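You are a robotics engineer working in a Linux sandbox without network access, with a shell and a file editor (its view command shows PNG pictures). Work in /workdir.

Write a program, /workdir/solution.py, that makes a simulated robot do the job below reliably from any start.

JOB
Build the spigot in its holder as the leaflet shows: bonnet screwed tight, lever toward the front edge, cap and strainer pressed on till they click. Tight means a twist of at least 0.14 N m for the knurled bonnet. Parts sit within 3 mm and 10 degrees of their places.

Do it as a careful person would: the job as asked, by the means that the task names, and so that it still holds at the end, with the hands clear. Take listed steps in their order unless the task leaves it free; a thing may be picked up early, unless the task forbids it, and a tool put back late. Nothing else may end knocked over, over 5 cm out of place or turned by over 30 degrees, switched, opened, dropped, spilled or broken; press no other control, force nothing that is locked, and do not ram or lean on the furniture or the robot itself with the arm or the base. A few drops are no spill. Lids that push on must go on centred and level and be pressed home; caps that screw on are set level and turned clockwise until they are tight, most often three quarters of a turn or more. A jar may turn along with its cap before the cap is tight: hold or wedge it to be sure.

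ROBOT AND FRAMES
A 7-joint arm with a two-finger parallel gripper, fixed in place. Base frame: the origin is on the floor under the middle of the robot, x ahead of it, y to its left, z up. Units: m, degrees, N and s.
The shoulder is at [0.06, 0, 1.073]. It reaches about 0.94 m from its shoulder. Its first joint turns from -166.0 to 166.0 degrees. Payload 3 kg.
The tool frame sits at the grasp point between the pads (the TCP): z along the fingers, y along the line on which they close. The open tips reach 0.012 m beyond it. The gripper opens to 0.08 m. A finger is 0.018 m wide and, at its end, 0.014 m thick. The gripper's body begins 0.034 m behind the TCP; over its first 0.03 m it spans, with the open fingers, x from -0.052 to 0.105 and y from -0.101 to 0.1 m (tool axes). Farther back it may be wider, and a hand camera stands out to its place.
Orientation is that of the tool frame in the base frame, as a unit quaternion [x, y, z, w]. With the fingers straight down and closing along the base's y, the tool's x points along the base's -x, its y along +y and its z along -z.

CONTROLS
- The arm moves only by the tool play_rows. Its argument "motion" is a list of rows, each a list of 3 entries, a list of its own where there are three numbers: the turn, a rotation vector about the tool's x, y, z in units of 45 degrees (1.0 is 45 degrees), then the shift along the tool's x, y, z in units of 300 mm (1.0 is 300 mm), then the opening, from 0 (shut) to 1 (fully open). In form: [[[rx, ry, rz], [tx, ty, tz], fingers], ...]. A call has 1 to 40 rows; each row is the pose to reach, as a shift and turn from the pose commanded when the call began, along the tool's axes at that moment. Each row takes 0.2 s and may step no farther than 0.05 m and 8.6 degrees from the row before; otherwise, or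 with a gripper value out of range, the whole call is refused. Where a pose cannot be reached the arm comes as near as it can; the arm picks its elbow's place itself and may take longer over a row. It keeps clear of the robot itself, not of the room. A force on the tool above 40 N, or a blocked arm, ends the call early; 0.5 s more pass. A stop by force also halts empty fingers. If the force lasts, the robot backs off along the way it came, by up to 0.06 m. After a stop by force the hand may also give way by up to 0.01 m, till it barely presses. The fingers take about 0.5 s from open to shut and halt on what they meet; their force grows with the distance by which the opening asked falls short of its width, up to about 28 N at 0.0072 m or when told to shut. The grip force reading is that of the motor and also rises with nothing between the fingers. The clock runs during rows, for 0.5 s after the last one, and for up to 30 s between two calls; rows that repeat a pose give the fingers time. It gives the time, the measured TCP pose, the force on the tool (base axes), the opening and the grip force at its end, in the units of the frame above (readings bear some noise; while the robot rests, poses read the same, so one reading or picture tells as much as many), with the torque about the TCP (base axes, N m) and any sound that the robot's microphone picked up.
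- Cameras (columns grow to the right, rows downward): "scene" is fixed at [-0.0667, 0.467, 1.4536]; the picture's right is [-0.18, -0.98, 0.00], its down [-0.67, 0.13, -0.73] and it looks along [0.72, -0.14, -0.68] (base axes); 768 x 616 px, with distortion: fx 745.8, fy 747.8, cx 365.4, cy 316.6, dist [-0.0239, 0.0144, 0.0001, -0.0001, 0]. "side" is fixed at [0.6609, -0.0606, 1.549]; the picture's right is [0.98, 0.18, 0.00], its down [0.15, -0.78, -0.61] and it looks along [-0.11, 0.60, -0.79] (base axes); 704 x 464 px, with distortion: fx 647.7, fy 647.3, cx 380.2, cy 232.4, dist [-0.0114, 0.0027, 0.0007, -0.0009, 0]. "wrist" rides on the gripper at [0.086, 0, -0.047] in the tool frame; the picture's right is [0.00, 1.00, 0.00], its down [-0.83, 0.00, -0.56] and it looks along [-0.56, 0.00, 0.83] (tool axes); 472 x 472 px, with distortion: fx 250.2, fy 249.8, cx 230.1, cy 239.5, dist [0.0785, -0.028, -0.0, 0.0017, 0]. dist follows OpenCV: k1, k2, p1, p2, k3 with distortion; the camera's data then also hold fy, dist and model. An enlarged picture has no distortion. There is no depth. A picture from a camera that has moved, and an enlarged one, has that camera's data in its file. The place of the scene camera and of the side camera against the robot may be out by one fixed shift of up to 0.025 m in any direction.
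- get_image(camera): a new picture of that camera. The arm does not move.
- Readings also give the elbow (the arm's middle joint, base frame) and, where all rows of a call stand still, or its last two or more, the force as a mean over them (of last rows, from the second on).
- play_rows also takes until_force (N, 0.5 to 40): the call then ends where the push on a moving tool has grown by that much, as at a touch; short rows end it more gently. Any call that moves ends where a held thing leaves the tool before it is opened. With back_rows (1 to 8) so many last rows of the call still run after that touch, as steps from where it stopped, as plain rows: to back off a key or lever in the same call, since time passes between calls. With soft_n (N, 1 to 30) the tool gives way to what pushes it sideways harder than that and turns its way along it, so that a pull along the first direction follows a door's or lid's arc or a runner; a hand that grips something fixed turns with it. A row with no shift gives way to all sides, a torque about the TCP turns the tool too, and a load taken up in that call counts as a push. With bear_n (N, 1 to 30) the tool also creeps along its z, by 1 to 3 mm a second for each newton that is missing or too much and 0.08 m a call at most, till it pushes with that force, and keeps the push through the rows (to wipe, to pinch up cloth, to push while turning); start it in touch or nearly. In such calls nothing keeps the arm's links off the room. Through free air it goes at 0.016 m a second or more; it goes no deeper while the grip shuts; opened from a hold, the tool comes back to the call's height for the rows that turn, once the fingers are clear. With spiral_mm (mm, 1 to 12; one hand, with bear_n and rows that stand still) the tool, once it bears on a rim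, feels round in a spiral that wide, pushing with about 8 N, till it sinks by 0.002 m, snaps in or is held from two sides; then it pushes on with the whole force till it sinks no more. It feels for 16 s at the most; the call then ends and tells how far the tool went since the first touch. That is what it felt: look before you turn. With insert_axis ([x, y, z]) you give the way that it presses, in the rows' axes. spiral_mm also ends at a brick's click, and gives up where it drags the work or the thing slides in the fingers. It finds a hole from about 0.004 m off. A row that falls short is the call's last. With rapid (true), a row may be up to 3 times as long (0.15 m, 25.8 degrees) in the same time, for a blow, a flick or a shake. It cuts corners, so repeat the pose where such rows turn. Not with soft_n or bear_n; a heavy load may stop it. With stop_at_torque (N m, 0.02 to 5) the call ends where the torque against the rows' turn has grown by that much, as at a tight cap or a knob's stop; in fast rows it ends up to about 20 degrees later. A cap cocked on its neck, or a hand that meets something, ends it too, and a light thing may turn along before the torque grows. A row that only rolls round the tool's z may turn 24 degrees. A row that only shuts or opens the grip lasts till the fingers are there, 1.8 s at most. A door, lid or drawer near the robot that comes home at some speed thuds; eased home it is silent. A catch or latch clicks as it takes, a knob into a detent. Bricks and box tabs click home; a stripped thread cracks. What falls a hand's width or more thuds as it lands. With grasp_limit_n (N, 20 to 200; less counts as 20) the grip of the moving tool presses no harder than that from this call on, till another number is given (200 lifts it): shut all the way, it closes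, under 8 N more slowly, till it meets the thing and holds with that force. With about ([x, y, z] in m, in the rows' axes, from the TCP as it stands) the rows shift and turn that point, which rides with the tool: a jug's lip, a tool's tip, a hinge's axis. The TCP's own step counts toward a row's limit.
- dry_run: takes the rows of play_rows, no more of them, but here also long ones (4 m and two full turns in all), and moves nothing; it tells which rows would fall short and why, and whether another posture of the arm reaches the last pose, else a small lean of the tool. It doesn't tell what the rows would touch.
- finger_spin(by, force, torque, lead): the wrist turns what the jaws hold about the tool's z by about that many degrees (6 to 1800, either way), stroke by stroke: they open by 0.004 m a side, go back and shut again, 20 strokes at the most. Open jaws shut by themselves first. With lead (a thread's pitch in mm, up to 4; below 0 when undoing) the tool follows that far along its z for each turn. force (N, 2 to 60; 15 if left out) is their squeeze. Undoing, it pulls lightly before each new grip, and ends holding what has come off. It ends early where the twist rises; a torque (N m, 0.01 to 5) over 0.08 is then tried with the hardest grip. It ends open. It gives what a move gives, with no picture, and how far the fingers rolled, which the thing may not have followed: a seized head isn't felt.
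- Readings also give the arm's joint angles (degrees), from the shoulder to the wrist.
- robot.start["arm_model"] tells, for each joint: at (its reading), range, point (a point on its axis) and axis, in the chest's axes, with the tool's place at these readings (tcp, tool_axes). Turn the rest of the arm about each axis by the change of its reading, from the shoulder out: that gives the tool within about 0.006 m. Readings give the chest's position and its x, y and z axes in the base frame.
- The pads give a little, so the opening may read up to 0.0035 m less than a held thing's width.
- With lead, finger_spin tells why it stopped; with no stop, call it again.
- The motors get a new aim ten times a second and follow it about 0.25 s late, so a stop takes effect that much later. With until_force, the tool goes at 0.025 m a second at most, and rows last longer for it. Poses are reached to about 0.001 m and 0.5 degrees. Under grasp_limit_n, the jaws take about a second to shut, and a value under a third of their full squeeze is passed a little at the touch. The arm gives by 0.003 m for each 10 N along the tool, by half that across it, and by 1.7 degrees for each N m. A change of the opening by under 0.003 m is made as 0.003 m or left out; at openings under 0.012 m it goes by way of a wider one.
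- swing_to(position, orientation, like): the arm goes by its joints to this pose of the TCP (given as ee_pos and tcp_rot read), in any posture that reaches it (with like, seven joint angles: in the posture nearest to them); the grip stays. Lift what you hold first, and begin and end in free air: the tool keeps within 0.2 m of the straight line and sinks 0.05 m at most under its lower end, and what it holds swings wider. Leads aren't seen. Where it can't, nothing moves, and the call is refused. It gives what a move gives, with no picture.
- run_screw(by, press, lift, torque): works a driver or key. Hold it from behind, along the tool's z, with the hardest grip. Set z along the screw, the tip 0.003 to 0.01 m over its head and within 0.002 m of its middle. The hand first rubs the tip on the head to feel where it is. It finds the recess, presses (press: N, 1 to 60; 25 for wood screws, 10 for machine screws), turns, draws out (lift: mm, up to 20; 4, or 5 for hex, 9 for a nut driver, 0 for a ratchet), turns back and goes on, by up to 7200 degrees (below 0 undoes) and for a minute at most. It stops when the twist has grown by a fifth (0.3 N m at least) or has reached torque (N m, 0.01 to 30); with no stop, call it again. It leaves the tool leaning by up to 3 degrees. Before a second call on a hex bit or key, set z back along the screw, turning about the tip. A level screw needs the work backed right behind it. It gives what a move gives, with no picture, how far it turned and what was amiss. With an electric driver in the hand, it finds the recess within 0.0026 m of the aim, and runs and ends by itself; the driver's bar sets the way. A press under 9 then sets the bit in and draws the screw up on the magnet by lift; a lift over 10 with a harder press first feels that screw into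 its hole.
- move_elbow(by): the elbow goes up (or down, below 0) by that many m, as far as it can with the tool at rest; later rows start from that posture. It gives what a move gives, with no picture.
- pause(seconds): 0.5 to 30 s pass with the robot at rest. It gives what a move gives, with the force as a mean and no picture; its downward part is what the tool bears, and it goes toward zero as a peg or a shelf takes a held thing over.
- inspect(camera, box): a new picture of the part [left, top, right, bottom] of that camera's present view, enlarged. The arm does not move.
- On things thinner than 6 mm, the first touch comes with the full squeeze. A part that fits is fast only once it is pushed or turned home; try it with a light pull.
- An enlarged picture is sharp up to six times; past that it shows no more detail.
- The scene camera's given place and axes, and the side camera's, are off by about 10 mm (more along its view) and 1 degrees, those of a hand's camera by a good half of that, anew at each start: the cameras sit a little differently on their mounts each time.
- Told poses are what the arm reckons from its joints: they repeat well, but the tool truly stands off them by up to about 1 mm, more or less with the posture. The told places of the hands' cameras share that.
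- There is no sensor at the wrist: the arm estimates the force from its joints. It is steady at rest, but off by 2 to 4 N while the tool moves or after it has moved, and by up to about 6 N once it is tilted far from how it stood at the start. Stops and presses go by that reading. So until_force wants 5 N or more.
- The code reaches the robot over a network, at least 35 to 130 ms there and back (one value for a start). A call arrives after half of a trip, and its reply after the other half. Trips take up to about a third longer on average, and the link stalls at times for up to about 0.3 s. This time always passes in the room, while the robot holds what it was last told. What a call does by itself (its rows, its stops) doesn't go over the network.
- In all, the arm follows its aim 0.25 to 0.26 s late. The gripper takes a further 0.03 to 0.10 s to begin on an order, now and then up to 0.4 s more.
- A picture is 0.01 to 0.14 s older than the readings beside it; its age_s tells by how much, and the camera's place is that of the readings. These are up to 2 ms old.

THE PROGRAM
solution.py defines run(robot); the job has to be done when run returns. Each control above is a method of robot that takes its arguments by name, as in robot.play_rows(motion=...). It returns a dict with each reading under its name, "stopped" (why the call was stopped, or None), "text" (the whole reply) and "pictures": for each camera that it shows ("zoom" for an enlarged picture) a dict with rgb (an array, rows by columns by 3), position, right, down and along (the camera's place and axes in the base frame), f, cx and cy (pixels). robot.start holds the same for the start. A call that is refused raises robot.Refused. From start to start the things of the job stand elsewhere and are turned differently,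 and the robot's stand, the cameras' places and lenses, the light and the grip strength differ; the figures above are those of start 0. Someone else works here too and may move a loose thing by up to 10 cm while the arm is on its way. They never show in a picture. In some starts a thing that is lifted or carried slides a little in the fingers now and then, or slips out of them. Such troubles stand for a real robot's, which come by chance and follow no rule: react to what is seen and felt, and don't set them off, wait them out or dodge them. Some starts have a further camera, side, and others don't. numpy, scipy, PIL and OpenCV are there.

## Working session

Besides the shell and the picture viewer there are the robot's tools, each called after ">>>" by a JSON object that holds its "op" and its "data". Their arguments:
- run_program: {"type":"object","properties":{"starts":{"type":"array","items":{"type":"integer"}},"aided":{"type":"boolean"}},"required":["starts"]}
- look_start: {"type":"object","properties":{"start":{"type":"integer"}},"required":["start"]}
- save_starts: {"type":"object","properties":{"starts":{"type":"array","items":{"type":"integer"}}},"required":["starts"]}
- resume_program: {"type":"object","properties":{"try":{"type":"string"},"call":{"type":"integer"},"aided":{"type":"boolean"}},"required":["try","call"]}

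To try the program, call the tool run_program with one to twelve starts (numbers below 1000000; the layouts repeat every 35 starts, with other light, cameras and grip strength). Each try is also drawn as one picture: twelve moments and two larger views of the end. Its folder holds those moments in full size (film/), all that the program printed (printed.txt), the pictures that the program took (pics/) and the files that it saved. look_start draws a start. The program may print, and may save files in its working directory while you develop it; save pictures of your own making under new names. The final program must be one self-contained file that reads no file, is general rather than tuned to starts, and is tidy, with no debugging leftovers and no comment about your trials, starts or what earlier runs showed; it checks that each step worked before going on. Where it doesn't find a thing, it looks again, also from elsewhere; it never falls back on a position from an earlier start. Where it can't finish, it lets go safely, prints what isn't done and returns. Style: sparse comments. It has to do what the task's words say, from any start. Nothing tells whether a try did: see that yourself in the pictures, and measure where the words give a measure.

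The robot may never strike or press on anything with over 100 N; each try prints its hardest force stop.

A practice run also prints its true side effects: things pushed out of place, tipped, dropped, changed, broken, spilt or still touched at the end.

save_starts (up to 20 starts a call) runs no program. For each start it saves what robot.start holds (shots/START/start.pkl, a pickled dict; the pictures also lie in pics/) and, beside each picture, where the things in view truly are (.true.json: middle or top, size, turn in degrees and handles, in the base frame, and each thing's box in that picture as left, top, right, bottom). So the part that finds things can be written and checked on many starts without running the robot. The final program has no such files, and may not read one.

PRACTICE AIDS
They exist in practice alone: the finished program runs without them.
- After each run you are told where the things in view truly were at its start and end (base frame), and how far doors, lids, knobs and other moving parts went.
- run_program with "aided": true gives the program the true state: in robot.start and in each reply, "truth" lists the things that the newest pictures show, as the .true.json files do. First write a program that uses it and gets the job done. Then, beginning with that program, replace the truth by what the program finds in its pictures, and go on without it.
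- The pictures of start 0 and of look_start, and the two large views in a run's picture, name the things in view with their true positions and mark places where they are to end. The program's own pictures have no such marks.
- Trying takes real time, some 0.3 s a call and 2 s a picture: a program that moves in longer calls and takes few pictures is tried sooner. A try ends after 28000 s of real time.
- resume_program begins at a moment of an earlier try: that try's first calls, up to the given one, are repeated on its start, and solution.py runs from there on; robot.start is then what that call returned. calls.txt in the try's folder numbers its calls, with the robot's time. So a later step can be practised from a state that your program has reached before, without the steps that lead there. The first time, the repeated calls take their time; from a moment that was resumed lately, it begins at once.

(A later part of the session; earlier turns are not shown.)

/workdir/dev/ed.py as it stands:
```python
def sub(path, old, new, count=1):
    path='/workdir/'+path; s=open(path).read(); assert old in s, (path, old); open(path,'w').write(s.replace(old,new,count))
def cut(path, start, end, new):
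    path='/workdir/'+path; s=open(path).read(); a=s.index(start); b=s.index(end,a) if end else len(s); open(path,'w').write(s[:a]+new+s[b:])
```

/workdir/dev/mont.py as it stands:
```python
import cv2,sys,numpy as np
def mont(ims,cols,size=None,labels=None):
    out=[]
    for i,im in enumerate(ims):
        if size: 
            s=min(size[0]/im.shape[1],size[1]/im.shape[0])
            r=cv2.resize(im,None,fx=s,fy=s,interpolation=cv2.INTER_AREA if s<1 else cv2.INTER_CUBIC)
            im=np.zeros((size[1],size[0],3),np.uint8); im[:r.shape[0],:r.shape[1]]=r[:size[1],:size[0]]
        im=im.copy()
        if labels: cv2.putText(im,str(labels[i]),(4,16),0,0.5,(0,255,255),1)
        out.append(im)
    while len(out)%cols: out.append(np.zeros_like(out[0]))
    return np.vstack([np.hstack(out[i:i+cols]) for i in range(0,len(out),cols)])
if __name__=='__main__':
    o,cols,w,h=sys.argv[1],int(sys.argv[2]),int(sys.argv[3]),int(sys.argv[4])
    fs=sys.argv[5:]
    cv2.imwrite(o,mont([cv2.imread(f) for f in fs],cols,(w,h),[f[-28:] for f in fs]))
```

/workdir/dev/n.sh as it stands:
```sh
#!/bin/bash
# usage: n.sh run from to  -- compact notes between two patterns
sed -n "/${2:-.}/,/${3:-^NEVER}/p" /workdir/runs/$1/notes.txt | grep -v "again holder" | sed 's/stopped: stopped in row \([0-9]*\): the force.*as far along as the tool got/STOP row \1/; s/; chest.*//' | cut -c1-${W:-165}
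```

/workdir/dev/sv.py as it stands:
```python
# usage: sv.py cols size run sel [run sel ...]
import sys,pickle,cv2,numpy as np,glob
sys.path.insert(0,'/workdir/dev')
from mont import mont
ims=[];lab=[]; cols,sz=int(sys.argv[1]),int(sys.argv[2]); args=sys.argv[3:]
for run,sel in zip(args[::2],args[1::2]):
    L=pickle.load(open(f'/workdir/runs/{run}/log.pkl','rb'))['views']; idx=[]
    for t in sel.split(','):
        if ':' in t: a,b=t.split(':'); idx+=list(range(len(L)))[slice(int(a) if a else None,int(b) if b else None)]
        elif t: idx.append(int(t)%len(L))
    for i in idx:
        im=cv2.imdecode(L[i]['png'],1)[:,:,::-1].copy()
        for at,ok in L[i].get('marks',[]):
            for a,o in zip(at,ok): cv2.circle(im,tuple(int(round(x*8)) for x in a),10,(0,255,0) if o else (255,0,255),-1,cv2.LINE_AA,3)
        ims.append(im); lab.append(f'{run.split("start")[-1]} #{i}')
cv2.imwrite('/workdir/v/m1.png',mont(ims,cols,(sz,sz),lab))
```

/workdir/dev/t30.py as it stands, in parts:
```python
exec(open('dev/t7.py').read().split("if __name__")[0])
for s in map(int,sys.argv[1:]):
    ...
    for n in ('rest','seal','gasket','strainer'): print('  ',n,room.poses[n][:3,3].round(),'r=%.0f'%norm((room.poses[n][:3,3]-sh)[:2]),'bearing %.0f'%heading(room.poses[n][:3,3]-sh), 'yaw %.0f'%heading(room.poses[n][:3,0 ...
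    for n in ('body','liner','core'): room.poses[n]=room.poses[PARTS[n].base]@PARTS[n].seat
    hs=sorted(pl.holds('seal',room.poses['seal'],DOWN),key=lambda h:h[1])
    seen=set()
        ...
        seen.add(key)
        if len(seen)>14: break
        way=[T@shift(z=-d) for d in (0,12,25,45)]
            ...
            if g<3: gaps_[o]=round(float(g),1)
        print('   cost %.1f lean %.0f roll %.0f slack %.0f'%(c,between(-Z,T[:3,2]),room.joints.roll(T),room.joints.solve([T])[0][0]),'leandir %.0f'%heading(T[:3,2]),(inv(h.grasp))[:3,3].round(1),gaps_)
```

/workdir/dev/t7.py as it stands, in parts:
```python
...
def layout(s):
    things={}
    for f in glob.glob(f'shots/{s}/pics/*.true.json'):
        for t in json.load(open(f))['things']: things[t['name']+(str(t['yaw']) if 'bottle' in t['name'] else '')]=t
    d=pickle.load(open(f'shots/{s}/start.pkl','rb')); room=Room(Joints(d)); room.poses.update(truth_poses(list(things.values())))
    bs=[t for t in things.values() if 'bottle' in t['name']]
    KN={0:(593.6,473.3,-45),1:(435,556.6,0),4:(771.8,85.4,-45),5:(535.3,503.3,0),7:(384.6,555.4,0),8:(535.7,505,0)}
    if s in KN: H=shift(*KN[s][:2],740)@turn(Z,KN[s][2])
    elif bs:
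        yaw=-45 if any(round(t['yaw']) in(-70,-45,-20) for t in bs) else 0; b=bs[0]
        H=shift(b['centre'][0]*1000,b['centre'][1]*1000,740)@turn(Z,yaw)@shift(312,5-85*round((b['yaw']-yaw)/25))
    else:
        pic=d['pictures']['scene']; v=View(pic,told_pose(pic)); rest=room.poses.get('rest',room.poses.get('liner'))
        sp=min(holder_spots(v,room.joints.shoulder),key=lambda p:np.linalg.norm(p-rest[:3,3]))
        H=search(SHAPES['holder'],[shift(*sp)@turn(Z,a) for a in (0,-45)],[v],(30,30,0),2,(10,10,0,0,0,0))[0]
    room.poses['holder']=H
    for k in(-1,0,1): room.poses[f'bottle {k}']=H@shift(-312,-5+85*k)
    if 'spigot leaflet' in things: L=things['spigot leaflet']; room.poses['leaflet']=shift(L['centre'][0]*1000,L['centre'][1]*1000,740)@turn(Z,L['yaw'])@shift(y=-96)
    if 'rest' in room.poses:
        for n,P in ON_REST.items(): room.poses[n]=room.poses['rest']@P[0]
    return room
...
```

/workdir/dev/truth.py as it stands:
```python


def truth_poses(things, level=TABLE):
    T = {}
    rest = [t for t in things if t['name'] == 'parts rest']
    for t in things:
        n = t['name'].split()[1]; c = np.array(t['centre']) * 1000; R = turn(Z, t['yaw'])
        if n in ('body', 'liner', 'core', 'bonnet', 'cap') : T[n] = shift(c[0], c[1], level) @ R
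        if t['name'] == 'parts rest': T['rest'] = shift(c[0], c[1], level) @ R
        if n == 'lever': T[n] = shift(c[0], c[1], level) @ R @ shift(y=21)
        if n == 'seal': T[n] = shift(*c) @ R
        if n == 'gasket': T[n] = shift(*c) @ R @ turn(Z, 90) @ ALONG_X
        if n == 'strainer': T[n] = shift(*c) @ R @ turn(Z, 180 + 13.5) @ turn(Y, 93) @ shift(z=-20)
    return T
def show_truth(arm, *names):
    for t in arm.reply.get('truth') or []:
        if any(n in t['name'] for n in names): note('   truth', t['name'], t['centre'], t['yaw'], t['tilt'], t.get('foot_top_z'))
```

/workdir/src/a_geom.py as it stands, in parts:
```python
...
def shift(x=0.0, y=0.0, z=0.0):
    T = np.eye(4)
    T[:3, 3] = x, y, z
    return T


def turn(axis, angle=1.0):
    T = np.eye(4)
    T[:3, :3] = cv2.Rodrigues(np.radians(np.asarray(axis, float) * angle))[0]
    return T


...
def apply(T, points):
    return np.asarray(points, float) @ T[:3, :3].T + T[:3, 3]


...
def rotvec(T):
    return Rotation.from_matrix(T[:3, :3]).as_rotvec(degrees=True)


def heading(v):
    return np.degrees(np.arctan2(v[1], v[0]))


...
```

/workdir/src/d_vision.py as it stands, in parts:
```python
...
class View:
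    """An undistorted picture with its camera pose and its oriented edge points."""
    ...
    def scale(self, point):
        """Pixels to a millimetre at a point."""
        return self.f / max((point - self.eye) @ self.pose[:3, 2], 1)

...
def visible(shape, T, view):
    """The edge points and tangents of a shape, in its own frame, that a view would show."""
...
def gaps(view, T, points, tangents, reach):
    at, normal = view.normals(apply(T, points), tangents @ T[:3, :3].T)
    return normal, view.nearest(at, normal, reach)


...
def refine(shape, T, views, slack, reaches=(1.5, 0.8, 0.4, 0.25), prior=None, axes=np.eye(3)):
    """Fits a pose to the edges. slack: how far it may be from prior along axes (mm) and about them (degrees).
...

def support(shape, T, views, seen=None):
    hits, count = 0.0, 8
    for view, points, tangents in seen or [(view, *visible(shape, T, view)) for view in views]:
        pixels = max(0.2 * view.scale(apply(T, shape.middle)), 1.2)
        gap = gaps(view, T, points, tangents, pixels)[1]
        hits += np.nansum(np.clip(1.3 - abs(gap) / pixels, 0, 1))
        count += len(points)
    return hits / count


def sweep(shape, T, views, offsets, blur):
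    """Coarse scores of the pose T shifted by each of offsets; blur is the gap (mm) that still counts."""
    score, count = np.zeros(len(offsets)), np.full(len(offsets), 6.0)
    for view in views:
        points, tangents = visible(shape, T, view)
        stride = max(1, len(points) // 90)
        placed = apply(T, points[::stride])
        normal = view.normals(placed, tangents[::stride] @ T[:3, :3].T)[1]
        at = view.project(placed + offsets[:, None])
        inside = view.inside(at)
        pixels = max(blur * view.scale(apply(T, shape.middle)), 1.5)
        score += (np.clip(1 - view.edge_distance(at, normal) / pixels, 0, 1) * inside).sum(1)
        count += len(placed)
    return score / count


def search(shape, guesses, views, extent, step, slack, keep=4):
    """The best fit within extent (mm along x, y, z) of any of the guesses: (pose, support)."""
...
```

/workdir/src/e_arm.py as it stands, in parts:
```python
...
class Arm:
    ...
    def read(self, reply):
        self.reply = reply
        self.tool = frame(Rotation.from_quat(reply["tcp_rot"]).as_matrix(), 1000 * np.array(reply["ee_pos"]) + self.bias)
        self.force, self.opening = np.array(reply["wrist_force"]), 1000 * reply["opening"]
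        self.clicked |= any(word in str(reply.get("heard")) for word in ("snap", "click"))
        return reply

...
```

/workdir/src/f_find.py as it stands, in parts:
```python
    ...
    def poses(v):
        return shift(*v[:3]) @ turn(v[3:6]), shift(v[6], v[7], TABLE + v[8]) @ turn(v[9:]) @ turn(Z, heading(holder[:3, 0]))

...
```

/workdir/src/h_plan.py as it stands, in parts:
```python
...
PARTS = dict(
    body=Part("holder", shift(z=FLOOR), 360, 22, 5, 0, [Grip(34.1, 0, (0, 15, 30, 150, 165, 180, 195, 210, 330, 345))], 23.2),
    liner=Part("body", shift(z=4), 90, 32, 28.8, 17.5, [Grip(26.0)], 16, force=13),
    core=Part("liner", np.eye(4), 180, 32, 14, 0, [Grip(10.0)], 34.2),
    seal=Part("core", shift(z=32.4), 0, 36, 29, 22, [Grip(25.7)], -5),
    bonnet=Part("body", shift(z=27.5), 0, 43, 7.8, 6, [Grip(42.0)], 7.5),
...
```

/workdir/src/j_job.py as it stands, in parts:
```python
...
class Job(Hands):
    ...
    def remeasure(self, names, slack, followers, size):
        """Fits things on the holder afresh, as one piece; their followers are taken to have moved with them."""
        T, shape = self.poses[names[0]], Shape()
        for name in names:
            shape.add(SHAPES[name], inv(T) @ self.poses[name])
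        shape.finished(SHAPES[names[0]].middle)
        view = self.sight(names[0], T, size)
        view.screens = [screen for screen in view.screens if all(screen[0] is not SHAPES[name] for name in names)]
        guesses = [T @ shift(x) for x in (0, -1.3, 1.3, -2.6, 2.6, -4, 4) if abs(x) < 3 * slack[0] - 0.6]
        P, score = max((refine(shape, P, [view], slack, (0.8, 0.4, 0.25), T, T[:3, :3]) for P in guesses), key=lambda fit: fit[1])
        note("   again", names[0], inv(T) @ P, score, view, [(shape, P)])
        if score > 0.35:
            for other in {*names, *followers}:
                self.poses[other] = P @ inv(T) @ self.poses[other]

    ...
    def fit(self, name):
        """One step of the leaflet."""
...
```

```bash
cd /workdir; python3 - <<'E'
exec(open('dev/ed.py').read())
sub('dev/t7.py',"    if 'rest' in room.poses:\n","""    if 'stem seal' in things and 'shank gasket' in things:
        g,sl=(np.array(things[k]['centre'])*1000 for k in('shank gasket','stem seal')); room.poses['rest']=shift(g[0],g[1],740)@turn(Z,heading(sl-g)-90)
    if 'rest' in room.poses:
""")
s=open('dev/t30.py').read()
s=s.replace("    for n in ('body','liner','core'): room.poses[n]=room.poses[PARTS[n].base]@PARTS[n].seat\n","").replace("if len(seen)>14: break","if len(seen)>30: break").replace("        print('   cost","        if min(gaps_.values(),default=9)>-2: print('   cost")
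open('dev/t30.py','w').write(s)
E
OMP_NUM_THREADS=1 python3 dev/t30.py 4 22 25 31
```

```text
4 shoulder [  60.    0. 1073.] holder [772.  85. 740.] -45
   rest [897.  13. 740.] r=837 bearing 1 yaw -54
   seal [941.  47. 755.] r=882 bearing 3 yaw -53
   gasket [898.  13. 762.] r=838 bearing 1 yaw -54
   strainer [843.  -8. 758.] r=783 bearing -1 yaw 126
   cost 5.2 lean 40 roll -5 slack 13 leandir 7 [4.8 0.  9. ] {'gasket': 0.9, 'holder': 1.3, 'rest': 2.0}
   cost 5.7 lean 34 roll -4 slack 6 leandir 7 [ 4.1 -0.   9.3] {}
   cost 6.7 lean 40 roll -167 slack 11 leandir -8 [-4.8 -0.   9. ] {'gasket': -0.6}
   cost 6.9 lean 40 roll -185 slack 13 leandir 7 [-4.8  0.   9. ] {'gasket': 0.9}
   cost 7.3 lean 34 roll -184 slack 6 leandir 7 [-4.1  0.   9.3] {'gasket': 2.7}
   cost 7.5 lean 45 roll -149 slack 7 leandir -23 [-5.3 -0.   8.6] {'gasket': -0.6, 'strainer': 1.8}
   cost 8.2 lean 52 roll -148 slack 8 leandir -23 [-5.9  0.   7.9] {'gasket': -1.5, 'strainer': 2.2, 'holder': 2.0}
22 shoulder [  60.   -0. 1073.] holder [770. -57. 740.] -45
   rest [889. -90. 740.] r=834 bearing -6 yaw -53
   seal [934. -56. 755.] r=876 bearing -4 yaw -53
   gasket [889. -90. 762.] r=834 bearing -6 yaw -53
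   strainer [ 835. -111.  758.] r=782 bearing -8 yaw 127
   cost 5.9 lean 40 roll -175 slack 18 leandir -8 [-4.8 -0.   9. ] {'gasket': -0.8}
   cost 6.0 lean 34 roll -175 slack 13 leandir -8 [-4.1 -0.   9.3] {'gasket': 2.8}
   cost 6.1 lean 40 roll -157 slack 14 leandir -23 [-4.8  0.   9. ] {'gasket': 0.8}
   cost 6.3 lean 34 roll -158 slack 8 leandir -23 [-4.1 -0.   9.3] {'gasket': 2.9}
   cost 6.5 lean 45 roll -157 slack 15 leandir -23 [-5.3 -0.   8.6] {'gasket': -0.1, 'strainer': 1.4}
   cost 7.0 lean 45 roll 41 slack 7 leandir -38 [ 5.3 -0.   8.6] {}
   cost 7.3 lean 45 roll -139 slack 7 leandir -38 [-5.3 -0.   8.6] {}
25 shoulder [  60.    0. 1073.] holder [435. 605. 740.] 0
   rest [563. 672. 740.] r=839 bearing 53 yaw 18
   seal [546. 725. 755.] r=873 bearing 56 yaw 18
   gasket [563. 672. 762.] r=839 bearing 53 yaw 18
   strainer [565. 614. 758.] r=795 bearing 51 yaw -162
   cost 4.8 lean 40 roll -25 slack 15 leandir 78 [4.8 0.  9. ] {'gasket': 1.5, 'rest': 1.7}
   cost 4.9 lean 34 roll -25 slack 10 leandir 78 [ 4.1 -0.   9.3] {}
   cost 5.2 lean 45 roll -26 slack 16 leandir 78 [ 5.3 -0.   8.6] {'gasket': -1.5, 'rest': 0.1}
   cost 5.6 lean 40 roll -170 slack 20 leandir 48 [-4.8  0.   9. ] {'gasket': 0.8}
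   cost 5.6 lean 34 roll -170 slack 15 leandir 48 [-4.1 -0.   9.3] {'gasket': 2.9}
   cost 6.0 lean 40 roll -153 slack 14 leandir 33 [-4.8 -0.   9. ] {}
   cost 6.1 lean 34 roll -188 slack 14 leandir 63 [-4.1 -0.   9.3] {'gasket': 2.8}
   cost 6.1 lean 34 roll -153 slack 9 leandir 33 [-4.1 -0.   9.3] {}
   cost 6.3 lean 45 roll -152 slack 16 leandir 33 [-5.3 -0.   8.6] {}
31 shoulder [  60.    0. 1073.] holder [424. 638. 740.] 0
   rest [509. 666. 740.] r=803 bearing 56 yaw 0
   seal [509. 722. 755.] r=850 bearing 58 yaw 0
   gasket [509. 666. 762.] r=803 bearing 56 yaw 0
   strainer [493. 610. 758.] r=748 bearing 55 yaw 180
   cost 3.7 lean 28 roll -165 slack 24 leandir 45 [-3.2 -0.   9.4] {'holder': -1.3}
   cost 3.8 lean 20 roll -18 slack 10 leandir 75 [ 2.1 -0.   9.2] {'strainer': -1.3}
   cost 3.9 lean 28 roll -182 slack 25 leandir 60 [-3.2  0.   9.4] {'holder': 0.9}
   cost 4.1 lean 28 roll -149 slack 19 leandir 30 [-3.2 -0.   9.4] {'holder': -0.8}
```

```bash
cd /workdir; grep -E "AGAIN|left the tool|heard thud" runs/04[12]_*/notes.txt | grep -v "042_start[468]/" | cut -c1-150; W=170 dev/n.sh 042_start10 "DONE prepare" "DONE body" | head -24; sed -n '149,152p' runs/042_start6/calls.txt;  grep -E "in hand" runs/04[12]_*/notes.txt | awk -F'change' '{split($2,a,/[][, ]+/); m=0; for(i=2;i<=4;i++){v=a[i]<0?-a[i]:a[i]; if(v>m)m=v}; r=0; for(i=5;i<=7;i++){v=a[i]<0?-a[i]:a[i]; if(v>r)r=v}; if(m>1.5||r>4) print substr($1,6,22), $2}' | cut -c1-120
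```

```text
runs/041_start1/notes.txt:c386 AGAIN the gasket would not go in
runs/041_start3/notes.txt:c334    stopped: stopped in row 2: the held thing left the tool; the commanded pose is now the measured one [-0.7, -1.7, -0.
runs/041_start4/notes.txt:c46    stopped: stopped in row 20: the held thing left the tool; the commanded pose is now the measured one [-0.2, 1.0, 1.2]
runs/041_start4/notes.txt:c46 AGAIN the seal has left the fingers
runs/041_start4/notes.txt:c64    stopped: stopped in row 3: the held thing left the tool; the commanded pose is now the measured one [0.0, -0.5, -1.9]
runs/041_start4/notes.txt:c64 AGAIN the seal has left the fingers
runs/041_start4/notes.txt:c212    stopped: stopped in row 4: the held thing left the tool; the commanded pose is now the measured one [0.3, -0.2, -1.8
runs/041_start4/notes.txt:c212 AGAIN the seal has left the fingers
runs/041_start4/notes.txt:c236 AGAIN the seal had to be set down first
runs/041_start4/notes.txt:c250    stopped: stopped in row 7: the held thing left the tool; the commanded pose is now the measured one [0.0, 1.5, 4.3]
runs/041_start4/notes.txt:c252 AGAIN the seal had to be set down first
runs/041_start4/notes.txt:c254 AGAIN the seal is not where it was
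runs/041_start4/notes.txt:c277 AGAIN the seal had to be set down first
runs/041_start4/notes.txt:c286    stopped: stopped in row 2: the held thing left the tool; the commanded pose is now the measured one [-0.2, -0.1, 1.4
runs/041_start4/notes.txt:c294 AGAIN the seal had to be set down first
runs/041_start4/notes.txt:c303    stopped: stopped in row 2: the held thing left the tool; the commanded pose is now the measured one [-0.4, 0.3, 1.2]
runs/041_start4/notes.txt:c310 AGAIN the seal had to be set down first
runs/041_start4/notes.txt:c319    stopped: stopped in row 2: the held thing left the tool; the commanded pose is now the measured one [-0.1, 1.5, 0.6]
runs/041_start4/notes.txt:c326 AGAIN the seal had to be set down first
runs/042_start10/notes.txt:c61    stopped: stopped in row 4: the held thing left the tool; the commanded pose is now the measured one [0.1, -0.3, -0.6
runs/042_start10/notes.txt:c61 AGAIN the body has left the fingers
runs/042_start11/notes.txt:c305 AGAIN the cap is not where it was
runs/042_start11/notes.txt:c316 AGAIN the cap is not where it was
runs/042_start11/notes.txt:c327 AGAIN the cap is not where it was
runs/042_start11/notes.txt:c380    stopped: stopped in row 2: the held thing left the tool; the commanded pose is now the measured one [1.0, -0.3, 1.0
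runs/042_start5/notes.txt:c35 AGAIN the body is not where it was
runs/042_start5/notes.txt:c359    stopped: stopped in row 2: the held thing left the tool; the commanded pose is now the measured one [-1.3, 0.1, 0.4]
runs/042_start9/notes.txt:c303 AGAIN the lever would not go in
runs/042_start9/notes.txt:c381 AGAIN the lever would not go in
runs/042_start9/notes.txt:c456 AGAIN the lever would not go in
runs/042_start9/notes.txt:c530 AGAIN the lever would not go in
runs/042_start9/notes.txt:c608 AGAIN the lever would not go in
runs/042_start9/notes.txt:c683 AGAIN the lever would not go in
runs/042_start9/notes.txt:c760 AGAIN the lever would not go in
runs/042_start9/notes.txt:c837 AGAIN the lever would not go in
c51 DONE prepare
c51 body plan lean 9 roll -47 G [-0.5 -0.3 36.6 | z 0.150 0.087 -0.985 yaw -150.0] 34.10
c53    stayed 0.25 [-0.1, 0.2, 0.1] moved 0.76 [0.6, 2.8, 0.0]
c53 body lies [829.5 156.3 739.4 | z 0.001 0.001 1.000 yaw 26.6] 0.78 change [0.74 2.90 -0.02 | 0.1 -0.4 0.0] #42
c53 body plan lean 10 roll -47 G [-0.5 -0.3 36.6 | z 0.150 0.087 -0.985 yaw -150.0] 34.10
c56    stayed 0.73 [0.3, 0.0, -0.1] moved 0.73 [0.3, 0.0, -0.1]
c56 body lies [829.8 156.5 739.3 | z 0.000 0.000 1.000 yaw 26.6] 0.74 change [0.36 0.03 -0.12 | 0.0 -0.0 -0.0] #43
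c60 in hand [6.3 0.1 36.0 | z -0.172 -0.008 -0.985 yaw -150.1] 0.70 change [0.4, -0.4, 0.3] [-0.3, -0.0, -0.4] open 33.70 34.70 #44
c60 body deliver lean 10 roll 24 drop 0.0
c61    stopped: stopped in row 4: the held thing left the tool; the commanded pose is now the measured one [0.1, -0.3, -0.6]
c61 AGAIN the body has left the fingers
c64 spot [100.0 150.0 14.0 | z 0.001 0.000 1.000 yaw 45.1] body 0.79 #46
c64 body plan lean 10 roll 21 G [-0.6 0.0 36.6 | z 0.174 0.000 -0.985 yaw 180.0] 34.10
c67    stayed 0.26 [-0.1, -0.2, -0.0] moved 0.76 [1.0, 1.2, 0.5]
c67 body lies [860.00 123.85 739.51 | -0.1 -0.2 -11.6] 0.78 change [1.00 1.21 0.56 | 0.2 -0.4 0.1] #47
c67 body plan lean 10 roll 21 G [-0.6 0.0 36.6 | z 0.174 0.000 -0.985 yaw 180.0] 34.10
c70    stayed 0.75 [-0.2, -0.2, -0.2] moved 0.75 [-0.2, -0.2, -0.2]
c70 body lies [859.77 123.66 739.32 | -0.1 -0.2 -11.6] 0.75 change [-0.19 -0.24 -0.19 | 0.1 -0.0 -0.0] #48
c74 in hand [6.4 0.0 36.1 | z -0.173 -0.004 -0.985 yaw 179.8] 0.73 change [0.3, -0.7, -0.1] [-0.1, 0.2, -0.1] open 33.70 34.10 #49
c74 body deliver lean 10 roll 55 drop 0.0
c76 in hand [7.2 -0.0 37.6 | z -0.187 -0.006 -0.982 yaw 179.4] 0.73 change [0.8, -0.0, 1.5] [-0.1, 0.9, -0.4] open 33.70 34.00 #50
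c79 in hand [7.2 -0.1 37.6 | z -0.187 -0.005 -0.982 yaw 179.5] 0.73 change [-0.0, -0.0, -0.0] [0.1, -0.0, 0.1] open 33.70 33.80 #52
c82 in hand [6.9 0.0 37.7 | z -0.186 -0.006 -0.983 yaw 179.5] 0.68 change [-0.3, 0.1, 0.1] [-0.1, -0.1, -0.0] open 33.70 34.10 #53
c82 body inserted [0.20 -0.45 0.03 | -0.1 -0.1 -0.2] [0.1, -1.4, 0.8] False
149 191.6 s play_rows
150 191.8 s inspect
151 193.3 s play_rows
152 198.1 s play_rows
041_start1/notes.txt:c  [-3.2, -0.1, -1.0] [-0.3, 0.0, -0.3] open 5.50 44.80 #162
041_start4/notes.txt:c  [2.0, 0.1, 0.2] [0.0, 1.4, 0.0] open 24.40 3.90 #27
041_start4/notes.txt:c  [1.4, -0.2, -1.6] [0.1, 1.8, -0.0] open 23.80 2.40 #34
041_start4/notes.txt:c  [2.8, -0.1, -2.1] [0.0, 1.2, -0.1] open 23.80 2.80 #40
041_start4/notes.txt:c  [2.2, -0.1, -1.4] [0.2, 2.3, 0.0] open 20.80 17.40 #111
041_start4/notes.txt:c  [2.0, 0.6, -1.4] [0.1, 2.2, 0.3] open 20.80 17.50 #115
041_start4/notes.txt:c  [2.4, 0.1, -1.8] [0.1, 2.5, 0.1] open 20.80 17.30 #119
042_start5/notes.txt:c  [-0.0, 0.0, -0.1] [-0.1, -7.6, 0.6] open 31.30 8.00 #174
042_start8/notes.txt:c  [0.1, 0.0, 1.6] [-0.0, 1.1, -0.0] open 41.20 26.10 #94
042_start8/notes.txt:c  [-3.7, -0.6, -2.4] [1.9, 18.6, -0.4] open 25.80 17.40 #167
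042_start8/notes.txt:c  [-0.0, 0.1, 0.1] [-0.3, -5.7, -0.4] open 29.90 3.00 #172
```

```bash
cd /workdir; grep -E "again body" runs/04[12]_*/notes.txt | grep -v "042_start8" | awk '$(NF-1)<0.47' | sed 's/runs\///; s/\/notes.txt//' | cut -c1-110; echo; grep -E "again core" runs/04[12]_*/notes.txt | grep -v "042_start[89]" | awk '$(NF-1)<0.45' | sed 's/runs\///; s/\/notes.txt//' | cut -c1-110;  echo; grep -E "again holder" runs/04[12]_*/notes.txt | awk '$(NF-1)<0.5' | sed 's/runs\///; s/\/notes.txt//' | cut -c1-110 | head -20; W=170 dev/n.sh 042_start11 "DONE lever" "cap deliver" | head -30
```

```text
041_start0:c359    again body [-0.09 -0.30 0.02 | 0.0 -0.0 0.2] 0.39 #153
041_start0:c377    again body [0.22 -0.18 0.00 | 0.0 -0.0 -0.3] 0.44 #163
041_start1:c291    again body [0.75 -0.20 -0.00 | 0.0 -0.0 -0.5] 0.36 #120
041_start1:c330    again body [-0.28 -0.13 0.00 | -0.0 -0.0 0.6] 0.44 #139
041_start3:c102    again body [-0.51 -0.38 -0.00 | -0.0 -0.0 0.2] 0.41 #45
041_start3:c352    again body [-2.33 -0.29 0.01 | -0.0 -0.0 -0.2] 0.46 #151
041_start3:c417    again body [-1.42 -0.13 0.01 | -0.0 -0.0 0.7] 0.46 #175
041_start3:c429    again body [-1.41 -0.20 0.01 | -0.0 -0.0 1.1] 0.43 #179
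042_start5:c426    again body [0.47 -0.18 -0.00 | -0.0 -0.0 0.0] 0.19 #196
042_start5:c434    again body [0.23 -0.22 -0.00 | -0.0 -0.0 -0.0] 0.20 #198
042_start5:c437    again body [0.25 -0.21 -0.00 | 0.0 -0.0 -0.2] 0.21 #201
042_start7:c119    again body [-1.43 -0.12 0.00 | 0.0 -0.0 -0.3] 0.40 #53
042_start7:c142    again body [0.06 0.09 0.00 | 0.0 -0.0 -0.1] 0.41 #64
042_start7:c156    again body [0.01 0.11 0.00 | 0.0 -0.0 -0.2] 0.41 #71
042_start7:c167    again body [-0.05 -0.06 0.00 | -0.0 -0.0 -0.4] 0.36 #76
042_start7:c172    again body [0.02 -0.09 0.00 | -0.0 0.0 0.2] 0.36 #80
042_start7:c189    again body [-0.01 0.18 0.00 | -0.0 -0.0 0.0] 0.37 #83
042_start7:c204    again body [0.02 -0.13 -0.00 | 0.0 0.0 0.4] 0.42 #91
042_start7:c213    again body [-0.05 -0.14 -0.00 | -0.0 -0.0 -0.1] 0.33 #95
042_start7:c342    again body [0.08 0.63 0.01 | -0.0 -0.0 -0.0] 0.33 #164
042_start7:c389    again body [-1.51 -0.19 0.02 | 0.0 0.0 -0.0] 0.36 #181
042_start9:c100    again body [-0.44 -0.12 -0.00 | -0.0 0.0 -0.0] 0.39 #44
042_start9:c222    again body [-1.67 0.01 -0.00 | -0.0 0.0 -0.4] 0.28 #96
042_start9:c394    again body [-0.00 -0.17 0.00 | -0.0 0.0 -0.1] 0.45 #182
042_start9:c418    again body [0.16 -0.11 0.00 | 0.0 0.0 0.0] 0.46 #196
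042_start9:c469    again body [0.11 0.12 0.00 | 0.0 0.0 -0.1] 0.46 #221

041_start0:c269    again core [-0.06 0.14 0.00 | -0.1 -0.0 0.8] 0.29 #118
041_start0:c295    again core [0.00 0.00 0.00 | -0.0 0.0 0.0] 0.00 #131
041_start1:c356    again core [0.00 0.00 0.00 | 0.0 -0.0 0.0] 0.00 #153
041_start3:c206    again core [0.48 -0.32 -0.01 | 0.0 0.2 -0.4] 0.25 #84
041_start3:c307    again core [0.00 0.00 0.00 | 0.0 0.0 0.0] 0.00 #133
042_start10:c238    again core [-0.55 -0.10 -0.01 | 0.1 -0.1 0.1] 0.33 #111
042_start10:c350    again core [-0.00 -0.00 0.00 | 0.0 0.0 -0.0] 0.00 #167
042_start11:c356    again core [0.00 0.00 0.00 | 0.0 0.0 0.0] 0.00 #156
042_start5:c284    again core [-0.08 -0.23 -0.00 | 0.1 0.0 -0.3] 0.22 #127
042_start5:c289    again core [-0.15 -0.08 0.00 | 0.0 -0.1 0.1] 0.23 #131
042_start5:c294    again core [-0.10 -0.13 -0.00 | 0.1 -0.0 -0.0] 0.18 #135
042_start5:c299    again core [0.05 -0.10 0.00 | 0.0 0.0 0.5] 0.24 #139
042_start5:c314    again core [0.06 -0.08 -0.00 | 0.0 0.0 0.1] 0.13 #147
042_start5:c336    again core [-0.00 0.00 -0.00 | -0.0 -0.0 0.0] 0.00 #159
042_start7:c313    again core [0.00 -0.00 0.00 | -0.0 0.0 -0.0] 0.00 #152

041_start0:c326    again holder [-0.13 -0.69 0.00 | 0.0 0.0 -0.0] 0.30 #142
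041_start0:c376    again holder [-0.39 -0.42 0.09 | 0.0 0.0 -0.0] 0.39 #162
041_start1:c445    again holder [0.03 -0.11 -0.55 | -0.0 -0.0 -0.0] 0.35 #185
041_start3:c341    again holder [0.22 0.52 -0.32 | 0.0 0.0 0.0] 0.42 #145
041_start3:c390    again holder [0.00 0.09 0.21 | 0.0 0.0 0.0] 0.33 #162
042_start10:c425    again holder [0.05 0.13 -0.07 | 0.0 -0.0 -0.0] 0.42 #195
042_start11:c434    again holder [-0.06 0.07 -0.05 | 0.0 0.0 0.0] 0.39 #184
042_start5:c425    again holder [0.05 -0.00 -0.12 | -0.0 -0.0 0.0] 0.39 #195
042_start5:c433    again holder [0.10 0.17 -0.11 | -0.0 -0.0 0.0] 0.38 #197
042_start5:c436    again holder [0.04 0.00 -0.01 | -0.0 -0.0 0.0] 0.37 #200
042_start7:c341    again holder [0.09 -0.10 -0.04 | -0.0 0.0 -0.0] 0.18 #163
042_start7:c351    again holder [0.49 0.20 -0.09 | -0.0 0.0 -0.0] 0.26 #168
042_start7:c355    again holder [0.29 0.39 -0.06 | -0.0 0.0 -0.0] 0.47 #171
042_start7:c388    again holder [0.00 0.27 -0.23 | -0.0 0.0 -0.0] 0.35 #180
042_start8:c384    again holder [0.14 0.11 -0.46 | 0.0 -0.0 0.0] 0.37 #173
c299 DONE lever
c299 cap plan lean 10 roll -47 G [-0.0 -0.9 17.4 | z 0.000 0.174 -0.985 yaw -90.0] 17.00
c301    stayed 0.83 [0.1, 0.1, -0.0] moved 0.83 [0.1, 0.1, -0.0]
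c301 cap lies [523.59 425.99 739.86 | 0.2 0.1 -2.8] 0.84 change [0.08 0.09 -0.05 | 0.0 0.0 -0.2] #133
c301 cap plan lean 10 roll -47 G [-0.0 -0.9 17.4 | z 0.000 0.174 -0.985 yaw -90.0] 17.00
c304    stayed 0.92 [-0.0, -0.4, 0.3] moved 0.92 [-0.0, -0.4, 0.3]
c304 cap lies [523.56 425.59 740.22 | 0.1 0.0 -2.8] 0.92 change [-0.00 -0.39 0.36 | -0.1 -0.1 -0.1] #134
c305 AGAIN the cap is not where it was
c309 spot [40.00 -80.00 14.00 | 0.0 0.1 0.2] cap 0.92 #136
c309 cap plan lean 10 roll -50 G [-0.0 -0.9 17.4 | z 0.000 0.174 -0.985 yaw -90.0] 17.00
c312    stayed 0.84 [-0.1, 0.3, -0.1] moved 0.84 [-0.1, 0.3, -0.1]
c312 cap lies [523.71 425.92 739.89 | 0.1 -0.0 0.0] 0.84 change [-0.11 0.30 -0.08 | 0.1 -0.0 0.0] #137
c312 cap plan lean 10 roll -50 G [-0.0 -0.9 17.4 | z 0.000 0.174 -0.985 yaw -90.0] 17.00
c315    stayed 0.92 [-0.1, -0.1, 0.3] moved 0.92 [-0.1, -0.1, 0.3]
c315 cap lies [523.59 425.79 740.20 | 0.1 0.0 0.1] 0.92 change [-0.11 -0.13 0.30 | 0.0 0.0 0.0] #138
c316 AGAIN the cap is not where it was
c320 spot [40.00 -80.00 14.00 | 0.0 0.1 0.2] cap 0.92 #140
c320 cap plan lean 10 roll -50 G [-0.0 -0.9 17.4 | z 0.000 0.174 -0.985 yaw -90.0] 17.00
c323    stayed 0.84 [-0.1, -0.1, -0.2] moved 0.84 [-0.1, -0.1, -0.2]
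c323 cap lies [523.75 425.91 739.78 | 0.1 0.0 0.0] 0.85 change [-0.14 -0.08 -0.20 | 0.1 0.0 0.0] #141
c323 cap plan lean 10 roll -50 G [-0.0 -0.9 17.4 | z 0.000 0.174 -0.985 yaw -90.0] 17.00
c326    stayed 0.91 [-0.1, 0.0, 0.3] moved 0.91 [-0.1, 0.0, 0.3]
c326 cap lies [523.67 425.92 740.05 | 0.1 0.0 -0.0] 0.91 change [-0.09 0.02 0.27 | 0.0 -0.0 -0.0] #142
c327 AGAIN the cap is not where it was
c331 spot [40.00 -80.00 14.00 | 0.0 0.1 0.2] cap 0.92 #144
c331 cap plan lean 10 roll -50 G [-0.0 -0.9 17.4 | z 0.000 0.174 -0.985 yaw -90.0] 17.00
c334    stayed 0.84 [-0.3, 0.0, -0.0] moved 0.84 [-0.3, 0.0, -0.0]
c334 cap lies [523.76 426.08 739.97 | 0.1 -0.0 0.0] 0.84 change [-0.26 0.03 -0.01 | 0.1 -0.0 0.0] #145
c334 cap plan lean 10 roll -50 G [-0.0 -0.9 17.4 | z 0.000 0.174 -0.985 yaw -90.0] 17.00
c337    stayed 0.90 [-0.3, -0.1, -0.1] moved 0.90 [-0.3, -0.1, -0.0]
```

```bash
cd /workdir; python3 dev/sv.py 4 400 042_start11 133,134 042_start5 196,127,135 042_start7 53,76,164 041_start3 84,151 042_start10 111 041_start0 118
```

```text
(no output)
```

View /workdir/v/m1.png

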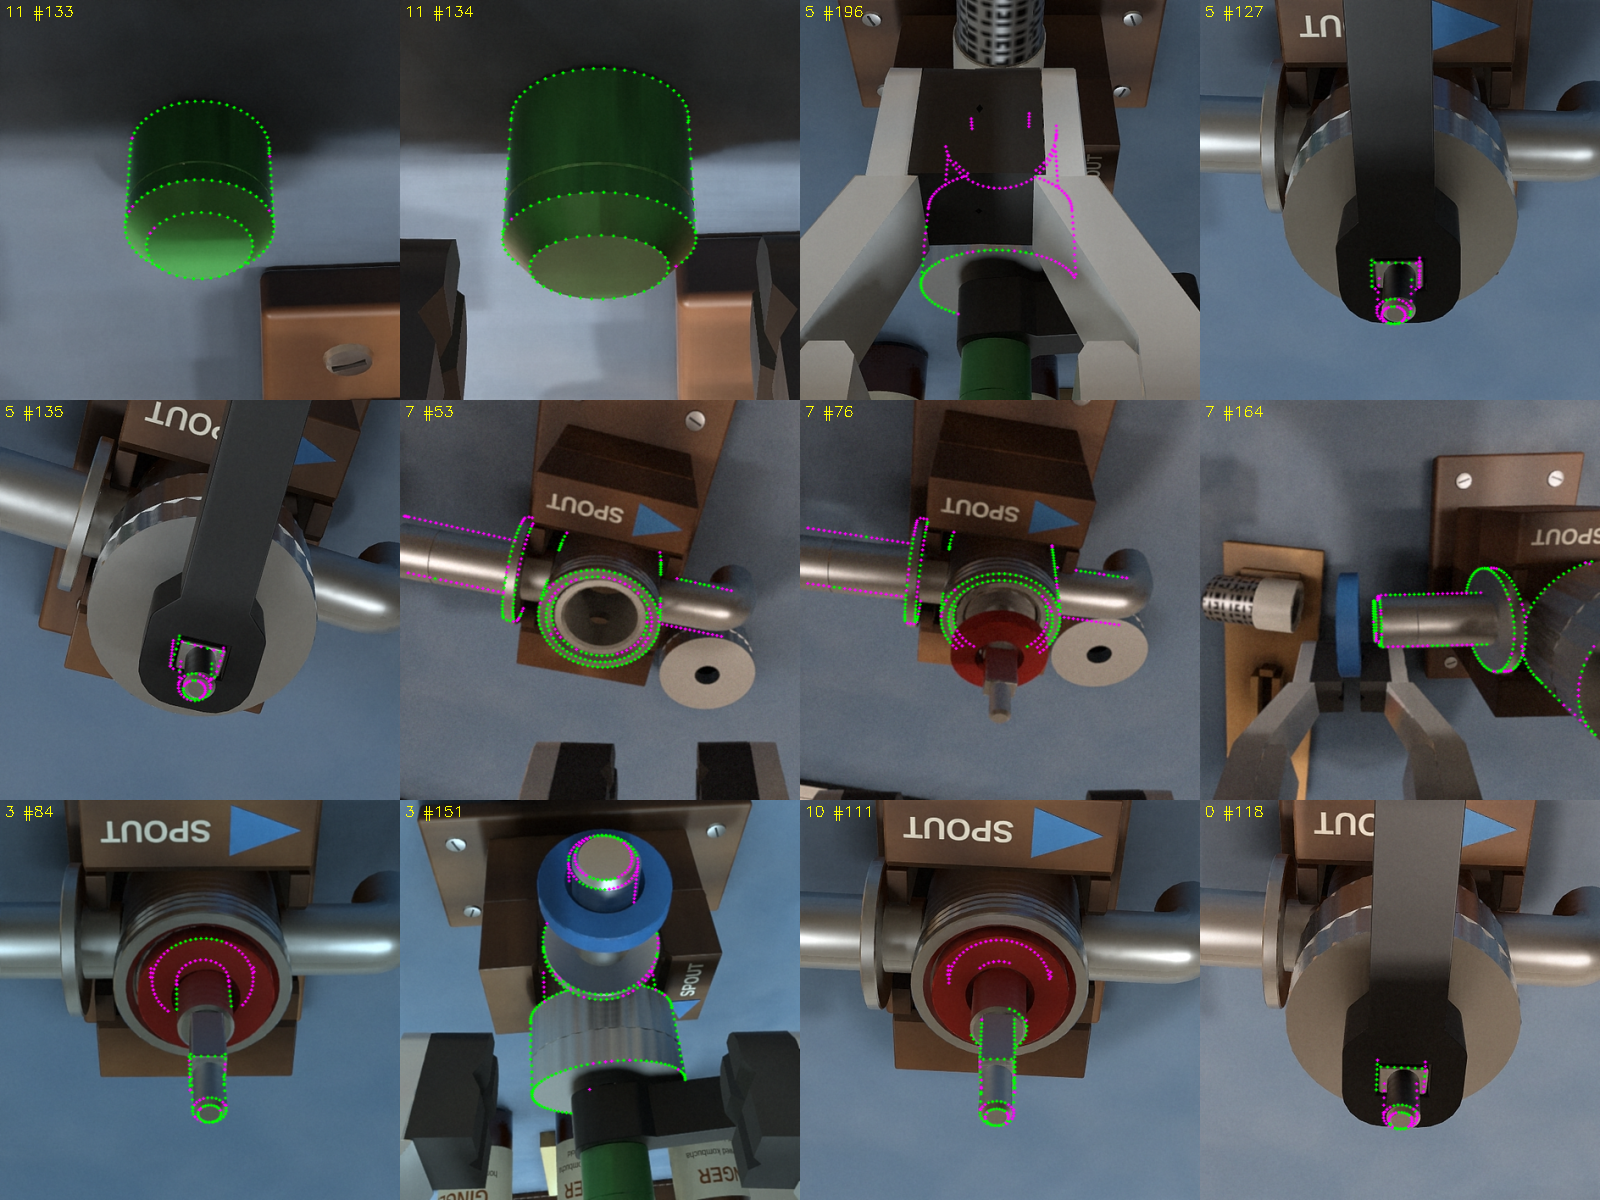

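```bash
cd /workdir; git init -q . 2>/dev/null; cat > .gitignore <<'E'
runs
shots
v
pics
start0
*.pkl
E
git add -A >/dev/null 2>&1; git -c user.name=x -c user.email=x@x commit -qm "state at run 042" ; python3 - <<'E'
exec(open('dev/ed.py').read())
cut('src/d_vision.py','def support(','def sweep(','''def support(shape, T, views, seen=None, reach=0.2):
    hits, count = 0.0, 8
    for view, points, tangents in seen or [(view, *visible(shape, T, view)) for view in views]:
        pixels = max(reach * view.scale(apply(T, shape.middle)), 1.2)
        gap = gaps(view, T, points, tangents, pixels)[1]
        hits += np.nansum(np.clip(1.3 - abs(gap) / pixels, 0, 1))
        count += len(points)
    return hits / count


def swivel(shape, T, views, period):
    """The best fit among the turns of T about its own z: (pose, support)."""
    reach = 1.3 if period == 360 else 0.4
    turns = sorted((T @ turn(Z, a) for a in range(0, period or 1, 3)), key=lambda P: -support(shape, P, views, reach=reach))
    fits = [refine(shape, P, views, (0.5, 0.5, 0.2, 0.3, 0.3, 3), (reach, 0.5, 0.25), axes=T[:3, :3]) for P in [T] + turns[:4]]
    return max(fits, key=lambda fit: fit[1])


''')
cut('src/j_job.py','        guesses = [T @ shift(x) for x in (0, -1.3','        note("   again"','''        guesses = [T @ turn(Z, a) for a in np.unique(np.arange(-3, 4) * slack[5])]
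        moved = search(shape, guesses, [view], 2.5 * np.array(slack)[[0, 0, 2]], 0.7, (slack[0], slack[0], *slack[2:]))[0]
        stayed, moved = (refine(shape, P, [view], slack, (0.8, 0.4, 0.25), T, T[:3, :3]) for P in (T, moved))
        P, score = moved if moved[1] > stayed[1] + 0.03 else stayed
''')
E
cat > dev/t31.py <<'E'
# replay remeasure offline
exec(open('dev/lib.py').read())
import re
OUT=[]
def note(*a):
    if a[0].strip()=='again': OUT.append((a[3],a[2]))
which=sys.argv[1]
for run in sys.argv[2:]:
    D=pickle.load(open(f'runs/{run}/log.pkl','rb'))['views']
    def V(i):
        d=D[i]; v=View(dict(rgb=cv2.imdecode(d['png'],1),f=d['f'],cx=d['centre'][0],cy=d['centre'][1]),d['pose']); v.tool=d['tool']; return v
    job=Job.__new__(Job); job.built=[]
    class A: pass
    job.arm=A(); done=[]; t0=time.time(); n_=0
    for line in open(f'runs/{run}/notes.txt'):
        m=re.match(r'c\d+ DONE (\w+)',line)
        if m: done.append(m[1])
        m=re.match(r'c\d+ +again (\w+) (\[.*\]) (\d\.\d\d) #(\d+)',line)
        if not m or m[1]!=which: continue
        i=int(m[4]); job.poses=dict(D[i]['poses']); job.arm.look=lambda *a:V(i); job.arm.opening=D[i]['opening']; job.holding,job.held=D[i]['held']; job.arm.tool=D[i]['tool']
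        OUT.clear(); n_+=1
        if which=='body': job.remeasure(['body']+['bonnet']*('bonnet' in done),(1.6,.5,.05,0,0,1.5),(),120)
        if which=='core': job.remeasure(['core'],(0.4, 0.4, 0.05, 0.3, 0.3, 2),(),75)
        if which=='holder': job.remeasure(['holder'],(.6,.6,.6,0,0,0),(),125)
        s,P=OUT[0]
        if abs(s-float(m[3]))>0.04: print(run,i,'old',m[3],m[2],'new %.2f'%s,P[:3,3].round(1),rotvec(P).round(1))
    print(run,n_,'%.1f s each'%((time.time()-t0)/n_))
E
export OMP_NUM_THREADS=1; python3 dev/t31.py body 042_start7 042_start9 | head -50 & python3 dev/t31.py core 042_start5 041_start0 042_start10 > /tmp/o2;  python3 dev/t31.py holder 042_start7 >> /tmp/o2; wait; cat /tmp/o2
```

```text
042_start7 48 old 0.52 [-0.02 0.20 0.00 | -0.0 -0.0 -0.4] new 0.61 [0.1 0.  0. ] [ 0.  0. -1.]
042_start7 53 old 0.40 [-1.43 -0.12 0.00 | 0.0 -0.0 -0.3] new 0.59 [-1.4 -0.1  0. ] [0.  0.  1.8]
042_start7 60 old 0.48 [0.12 0.01 0.00 | -0.0 0.0 0.2] new 0.64 [0.1 0.  0. ] [-0. -0.  2.]
042_start7 64 old 0.41 [0.06 0.09 0.00 | 0.0 -0.0 -0.1] new 0.60 [0.1 0.1 0. ] [0.  0.  1.8]
042_start7 71 old 0.41 [0.01 0.11 0.00 | 0.0 -0.0 -0.2] new 0.60 [0.1 0.1 0. ] [-0.  -0.   1.9]
042_start7 76 old 0.36 [-0.05 -0.06 0.00 | -0.0 -0.0 -0.4] new 0.56 [-0.  -0.2  0. ] [-0.  -0.   2.2]
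042_start7 80 old 0.36 [0.02 -0.09 0.00 | -0.0 0.0 0.2] new 0.61 [ 0.  -0.1  0. ] [-0.  -0.   2.6]
042_start7 83 old 0.37 [-0.01 0.18 0.00 | -0.0 -0.0 0.0] new 0.61 [ 0.1 -0.   0. ] [0.  0.  2.4]
042_start7 91 old 0.42 [0.02 -0.13 -0.00 | 0.0 0.0 0.4] new 0.64 [ 0.1 -0.3 -0. ] [-0.  -0.   2.2]
042_start7 95 old 0.33 [-0.05 -0.14 -0.00 | -0.0 -0.0 -0.1] new 0.56 [-0.1  0.4  0. ] [-0. -0.  1.]
042_start7 164 old 0.33 [0.08 0.63 0.01 | -0.0 -0.0 -0.0] new 0.57 [0.1 1.  0. ] [-0.  -0.   0.2]
042_start7 37 0.5 s each
042_start9 44 old 0.39 [-0.44 -0.12 -0.00 | -0.0 0.0 -0.0] new 0.69 [-0.7 -1.  -0. ] [-0.  -0.  -0.3]
042_start9 47 old 0.53 [-0.11 -0.54 -0.00 | -0.0 0.0 0.5] new 0.72 [-0.2 -0.8 -0. ] [-0.  -0.  -0.2]
042_start9 96 old 0.28 [-1.67 0.01 -0.00 | -0.0 0.0 -0.4] new 0.66 [-1.7  0.3  0. ] [-0.  -0.  -2.1]
042_start9 104 old 0.60 [0.05 -0.14 0.01 | -0.0 -0.0 -0.1] new 0.66 [ 0.  -0.1  0. ] [-0.  -0.  -2.9]
042_start9 111 old 0.54 [-0.01 0.03 0.01 | -0.0 0.0 0.0] new 0.61 [-0. -0.  0.] [-0.  -0.  -2.9]
042_start9 125 old 0.55 [-0.35 -0.48 0.00 | 0.0 -0.0 0.1] new 0.61 [-0.4 -0.6  0. ] [ 0.   0.  -1.1]
042_start9 132 old 0.59 [-0.06 -0.15 0.00 | 0.0 -0.0 0.3] new 0.64 [-0.1 -0.2  0. ] [ 0.   0.  -1.2]
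042_start9 56 0.5 s each
042_start5 127 old 0.22 [-0.08 -0.23 -0.00 | 0.1 0.0 -0.3] new 0.78 [-0.5 -0.4 -0. ] [ 0.2 -0.2  0.7]
042_start5 131 old 0.23 [-0.15 -0.08 0.00 | 0.0 -0.1 0.1] new 0.69 [-0.4 -0.4  0. ] [ 0.1 -0.2  0. ]
042_start5 135 old 0.18 [-0.10 -0.13 -0.00 | 0.1 -0.0 -0.0] new 0.69 [-0.5 -0.5 -0. ] [ 0.2 -0.2  0.2]
042_start5 139 old 0.24 [0.05 -0.10 0.00 | 0.0 0.0 0.5] new 0.67 [-0.7 -0.3 -0. ] [ 0.2 -0.3 -0.3]
042_start5 147 old 0.13 [0.06 -0.08 -0.00 | 0.0 0.0 0.1] new 0.59 [-0.7 -0.5 -0. ] [ 0.2 -0.2  0.5]
042_start5 14 0.3 s each
041_start0 118 old 0.29 [-0.06 0.14 0.00 | -0.1 -0.0 0.8] new 0.79 [-0.4  0.2  0. ] [-0.1 -0.1  0.4]
041_start0 9 0.3 s each
042_start10 111 old 0.33 [-0.55 -0.10 -0.01 | 0.1 -0.1 0.1] new 0.47 [-0.6 -0.3 -0. ] [ 0.2 -0.2 -0.7]
042_start10 143 old 0.65 [0.22 -0.10 0.00 | -0.1 0.2 1.4] new 0.75 [ 0.2 -0.  -0. ] [-0.1  0.3 -0.3]
042_start10 10 0.3 s each
042_start7 163 old 0.18 [0.09 -0.10 -0.04 | -0.0 0.0 -0.0] new 0.62 [ 0.1  1.  -0.1] [-0.  0. -0.]
042_start7 168 old 0.26 [0.49 0.20 -0.09 | -0.0 0.0 -0.0] new 0.67 [ 0.4  1.  -0. ] [-0.  0. -0.]
042_start7 171 old 0.47 [0.29 0.39 -0.06 | -0.0 0.0 -0.0] new 0.55 [ 0.2  0.6 -0.2] [-0.  0. -0.]
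042_start7 39 0.2 s eachbash: git: command not found
```

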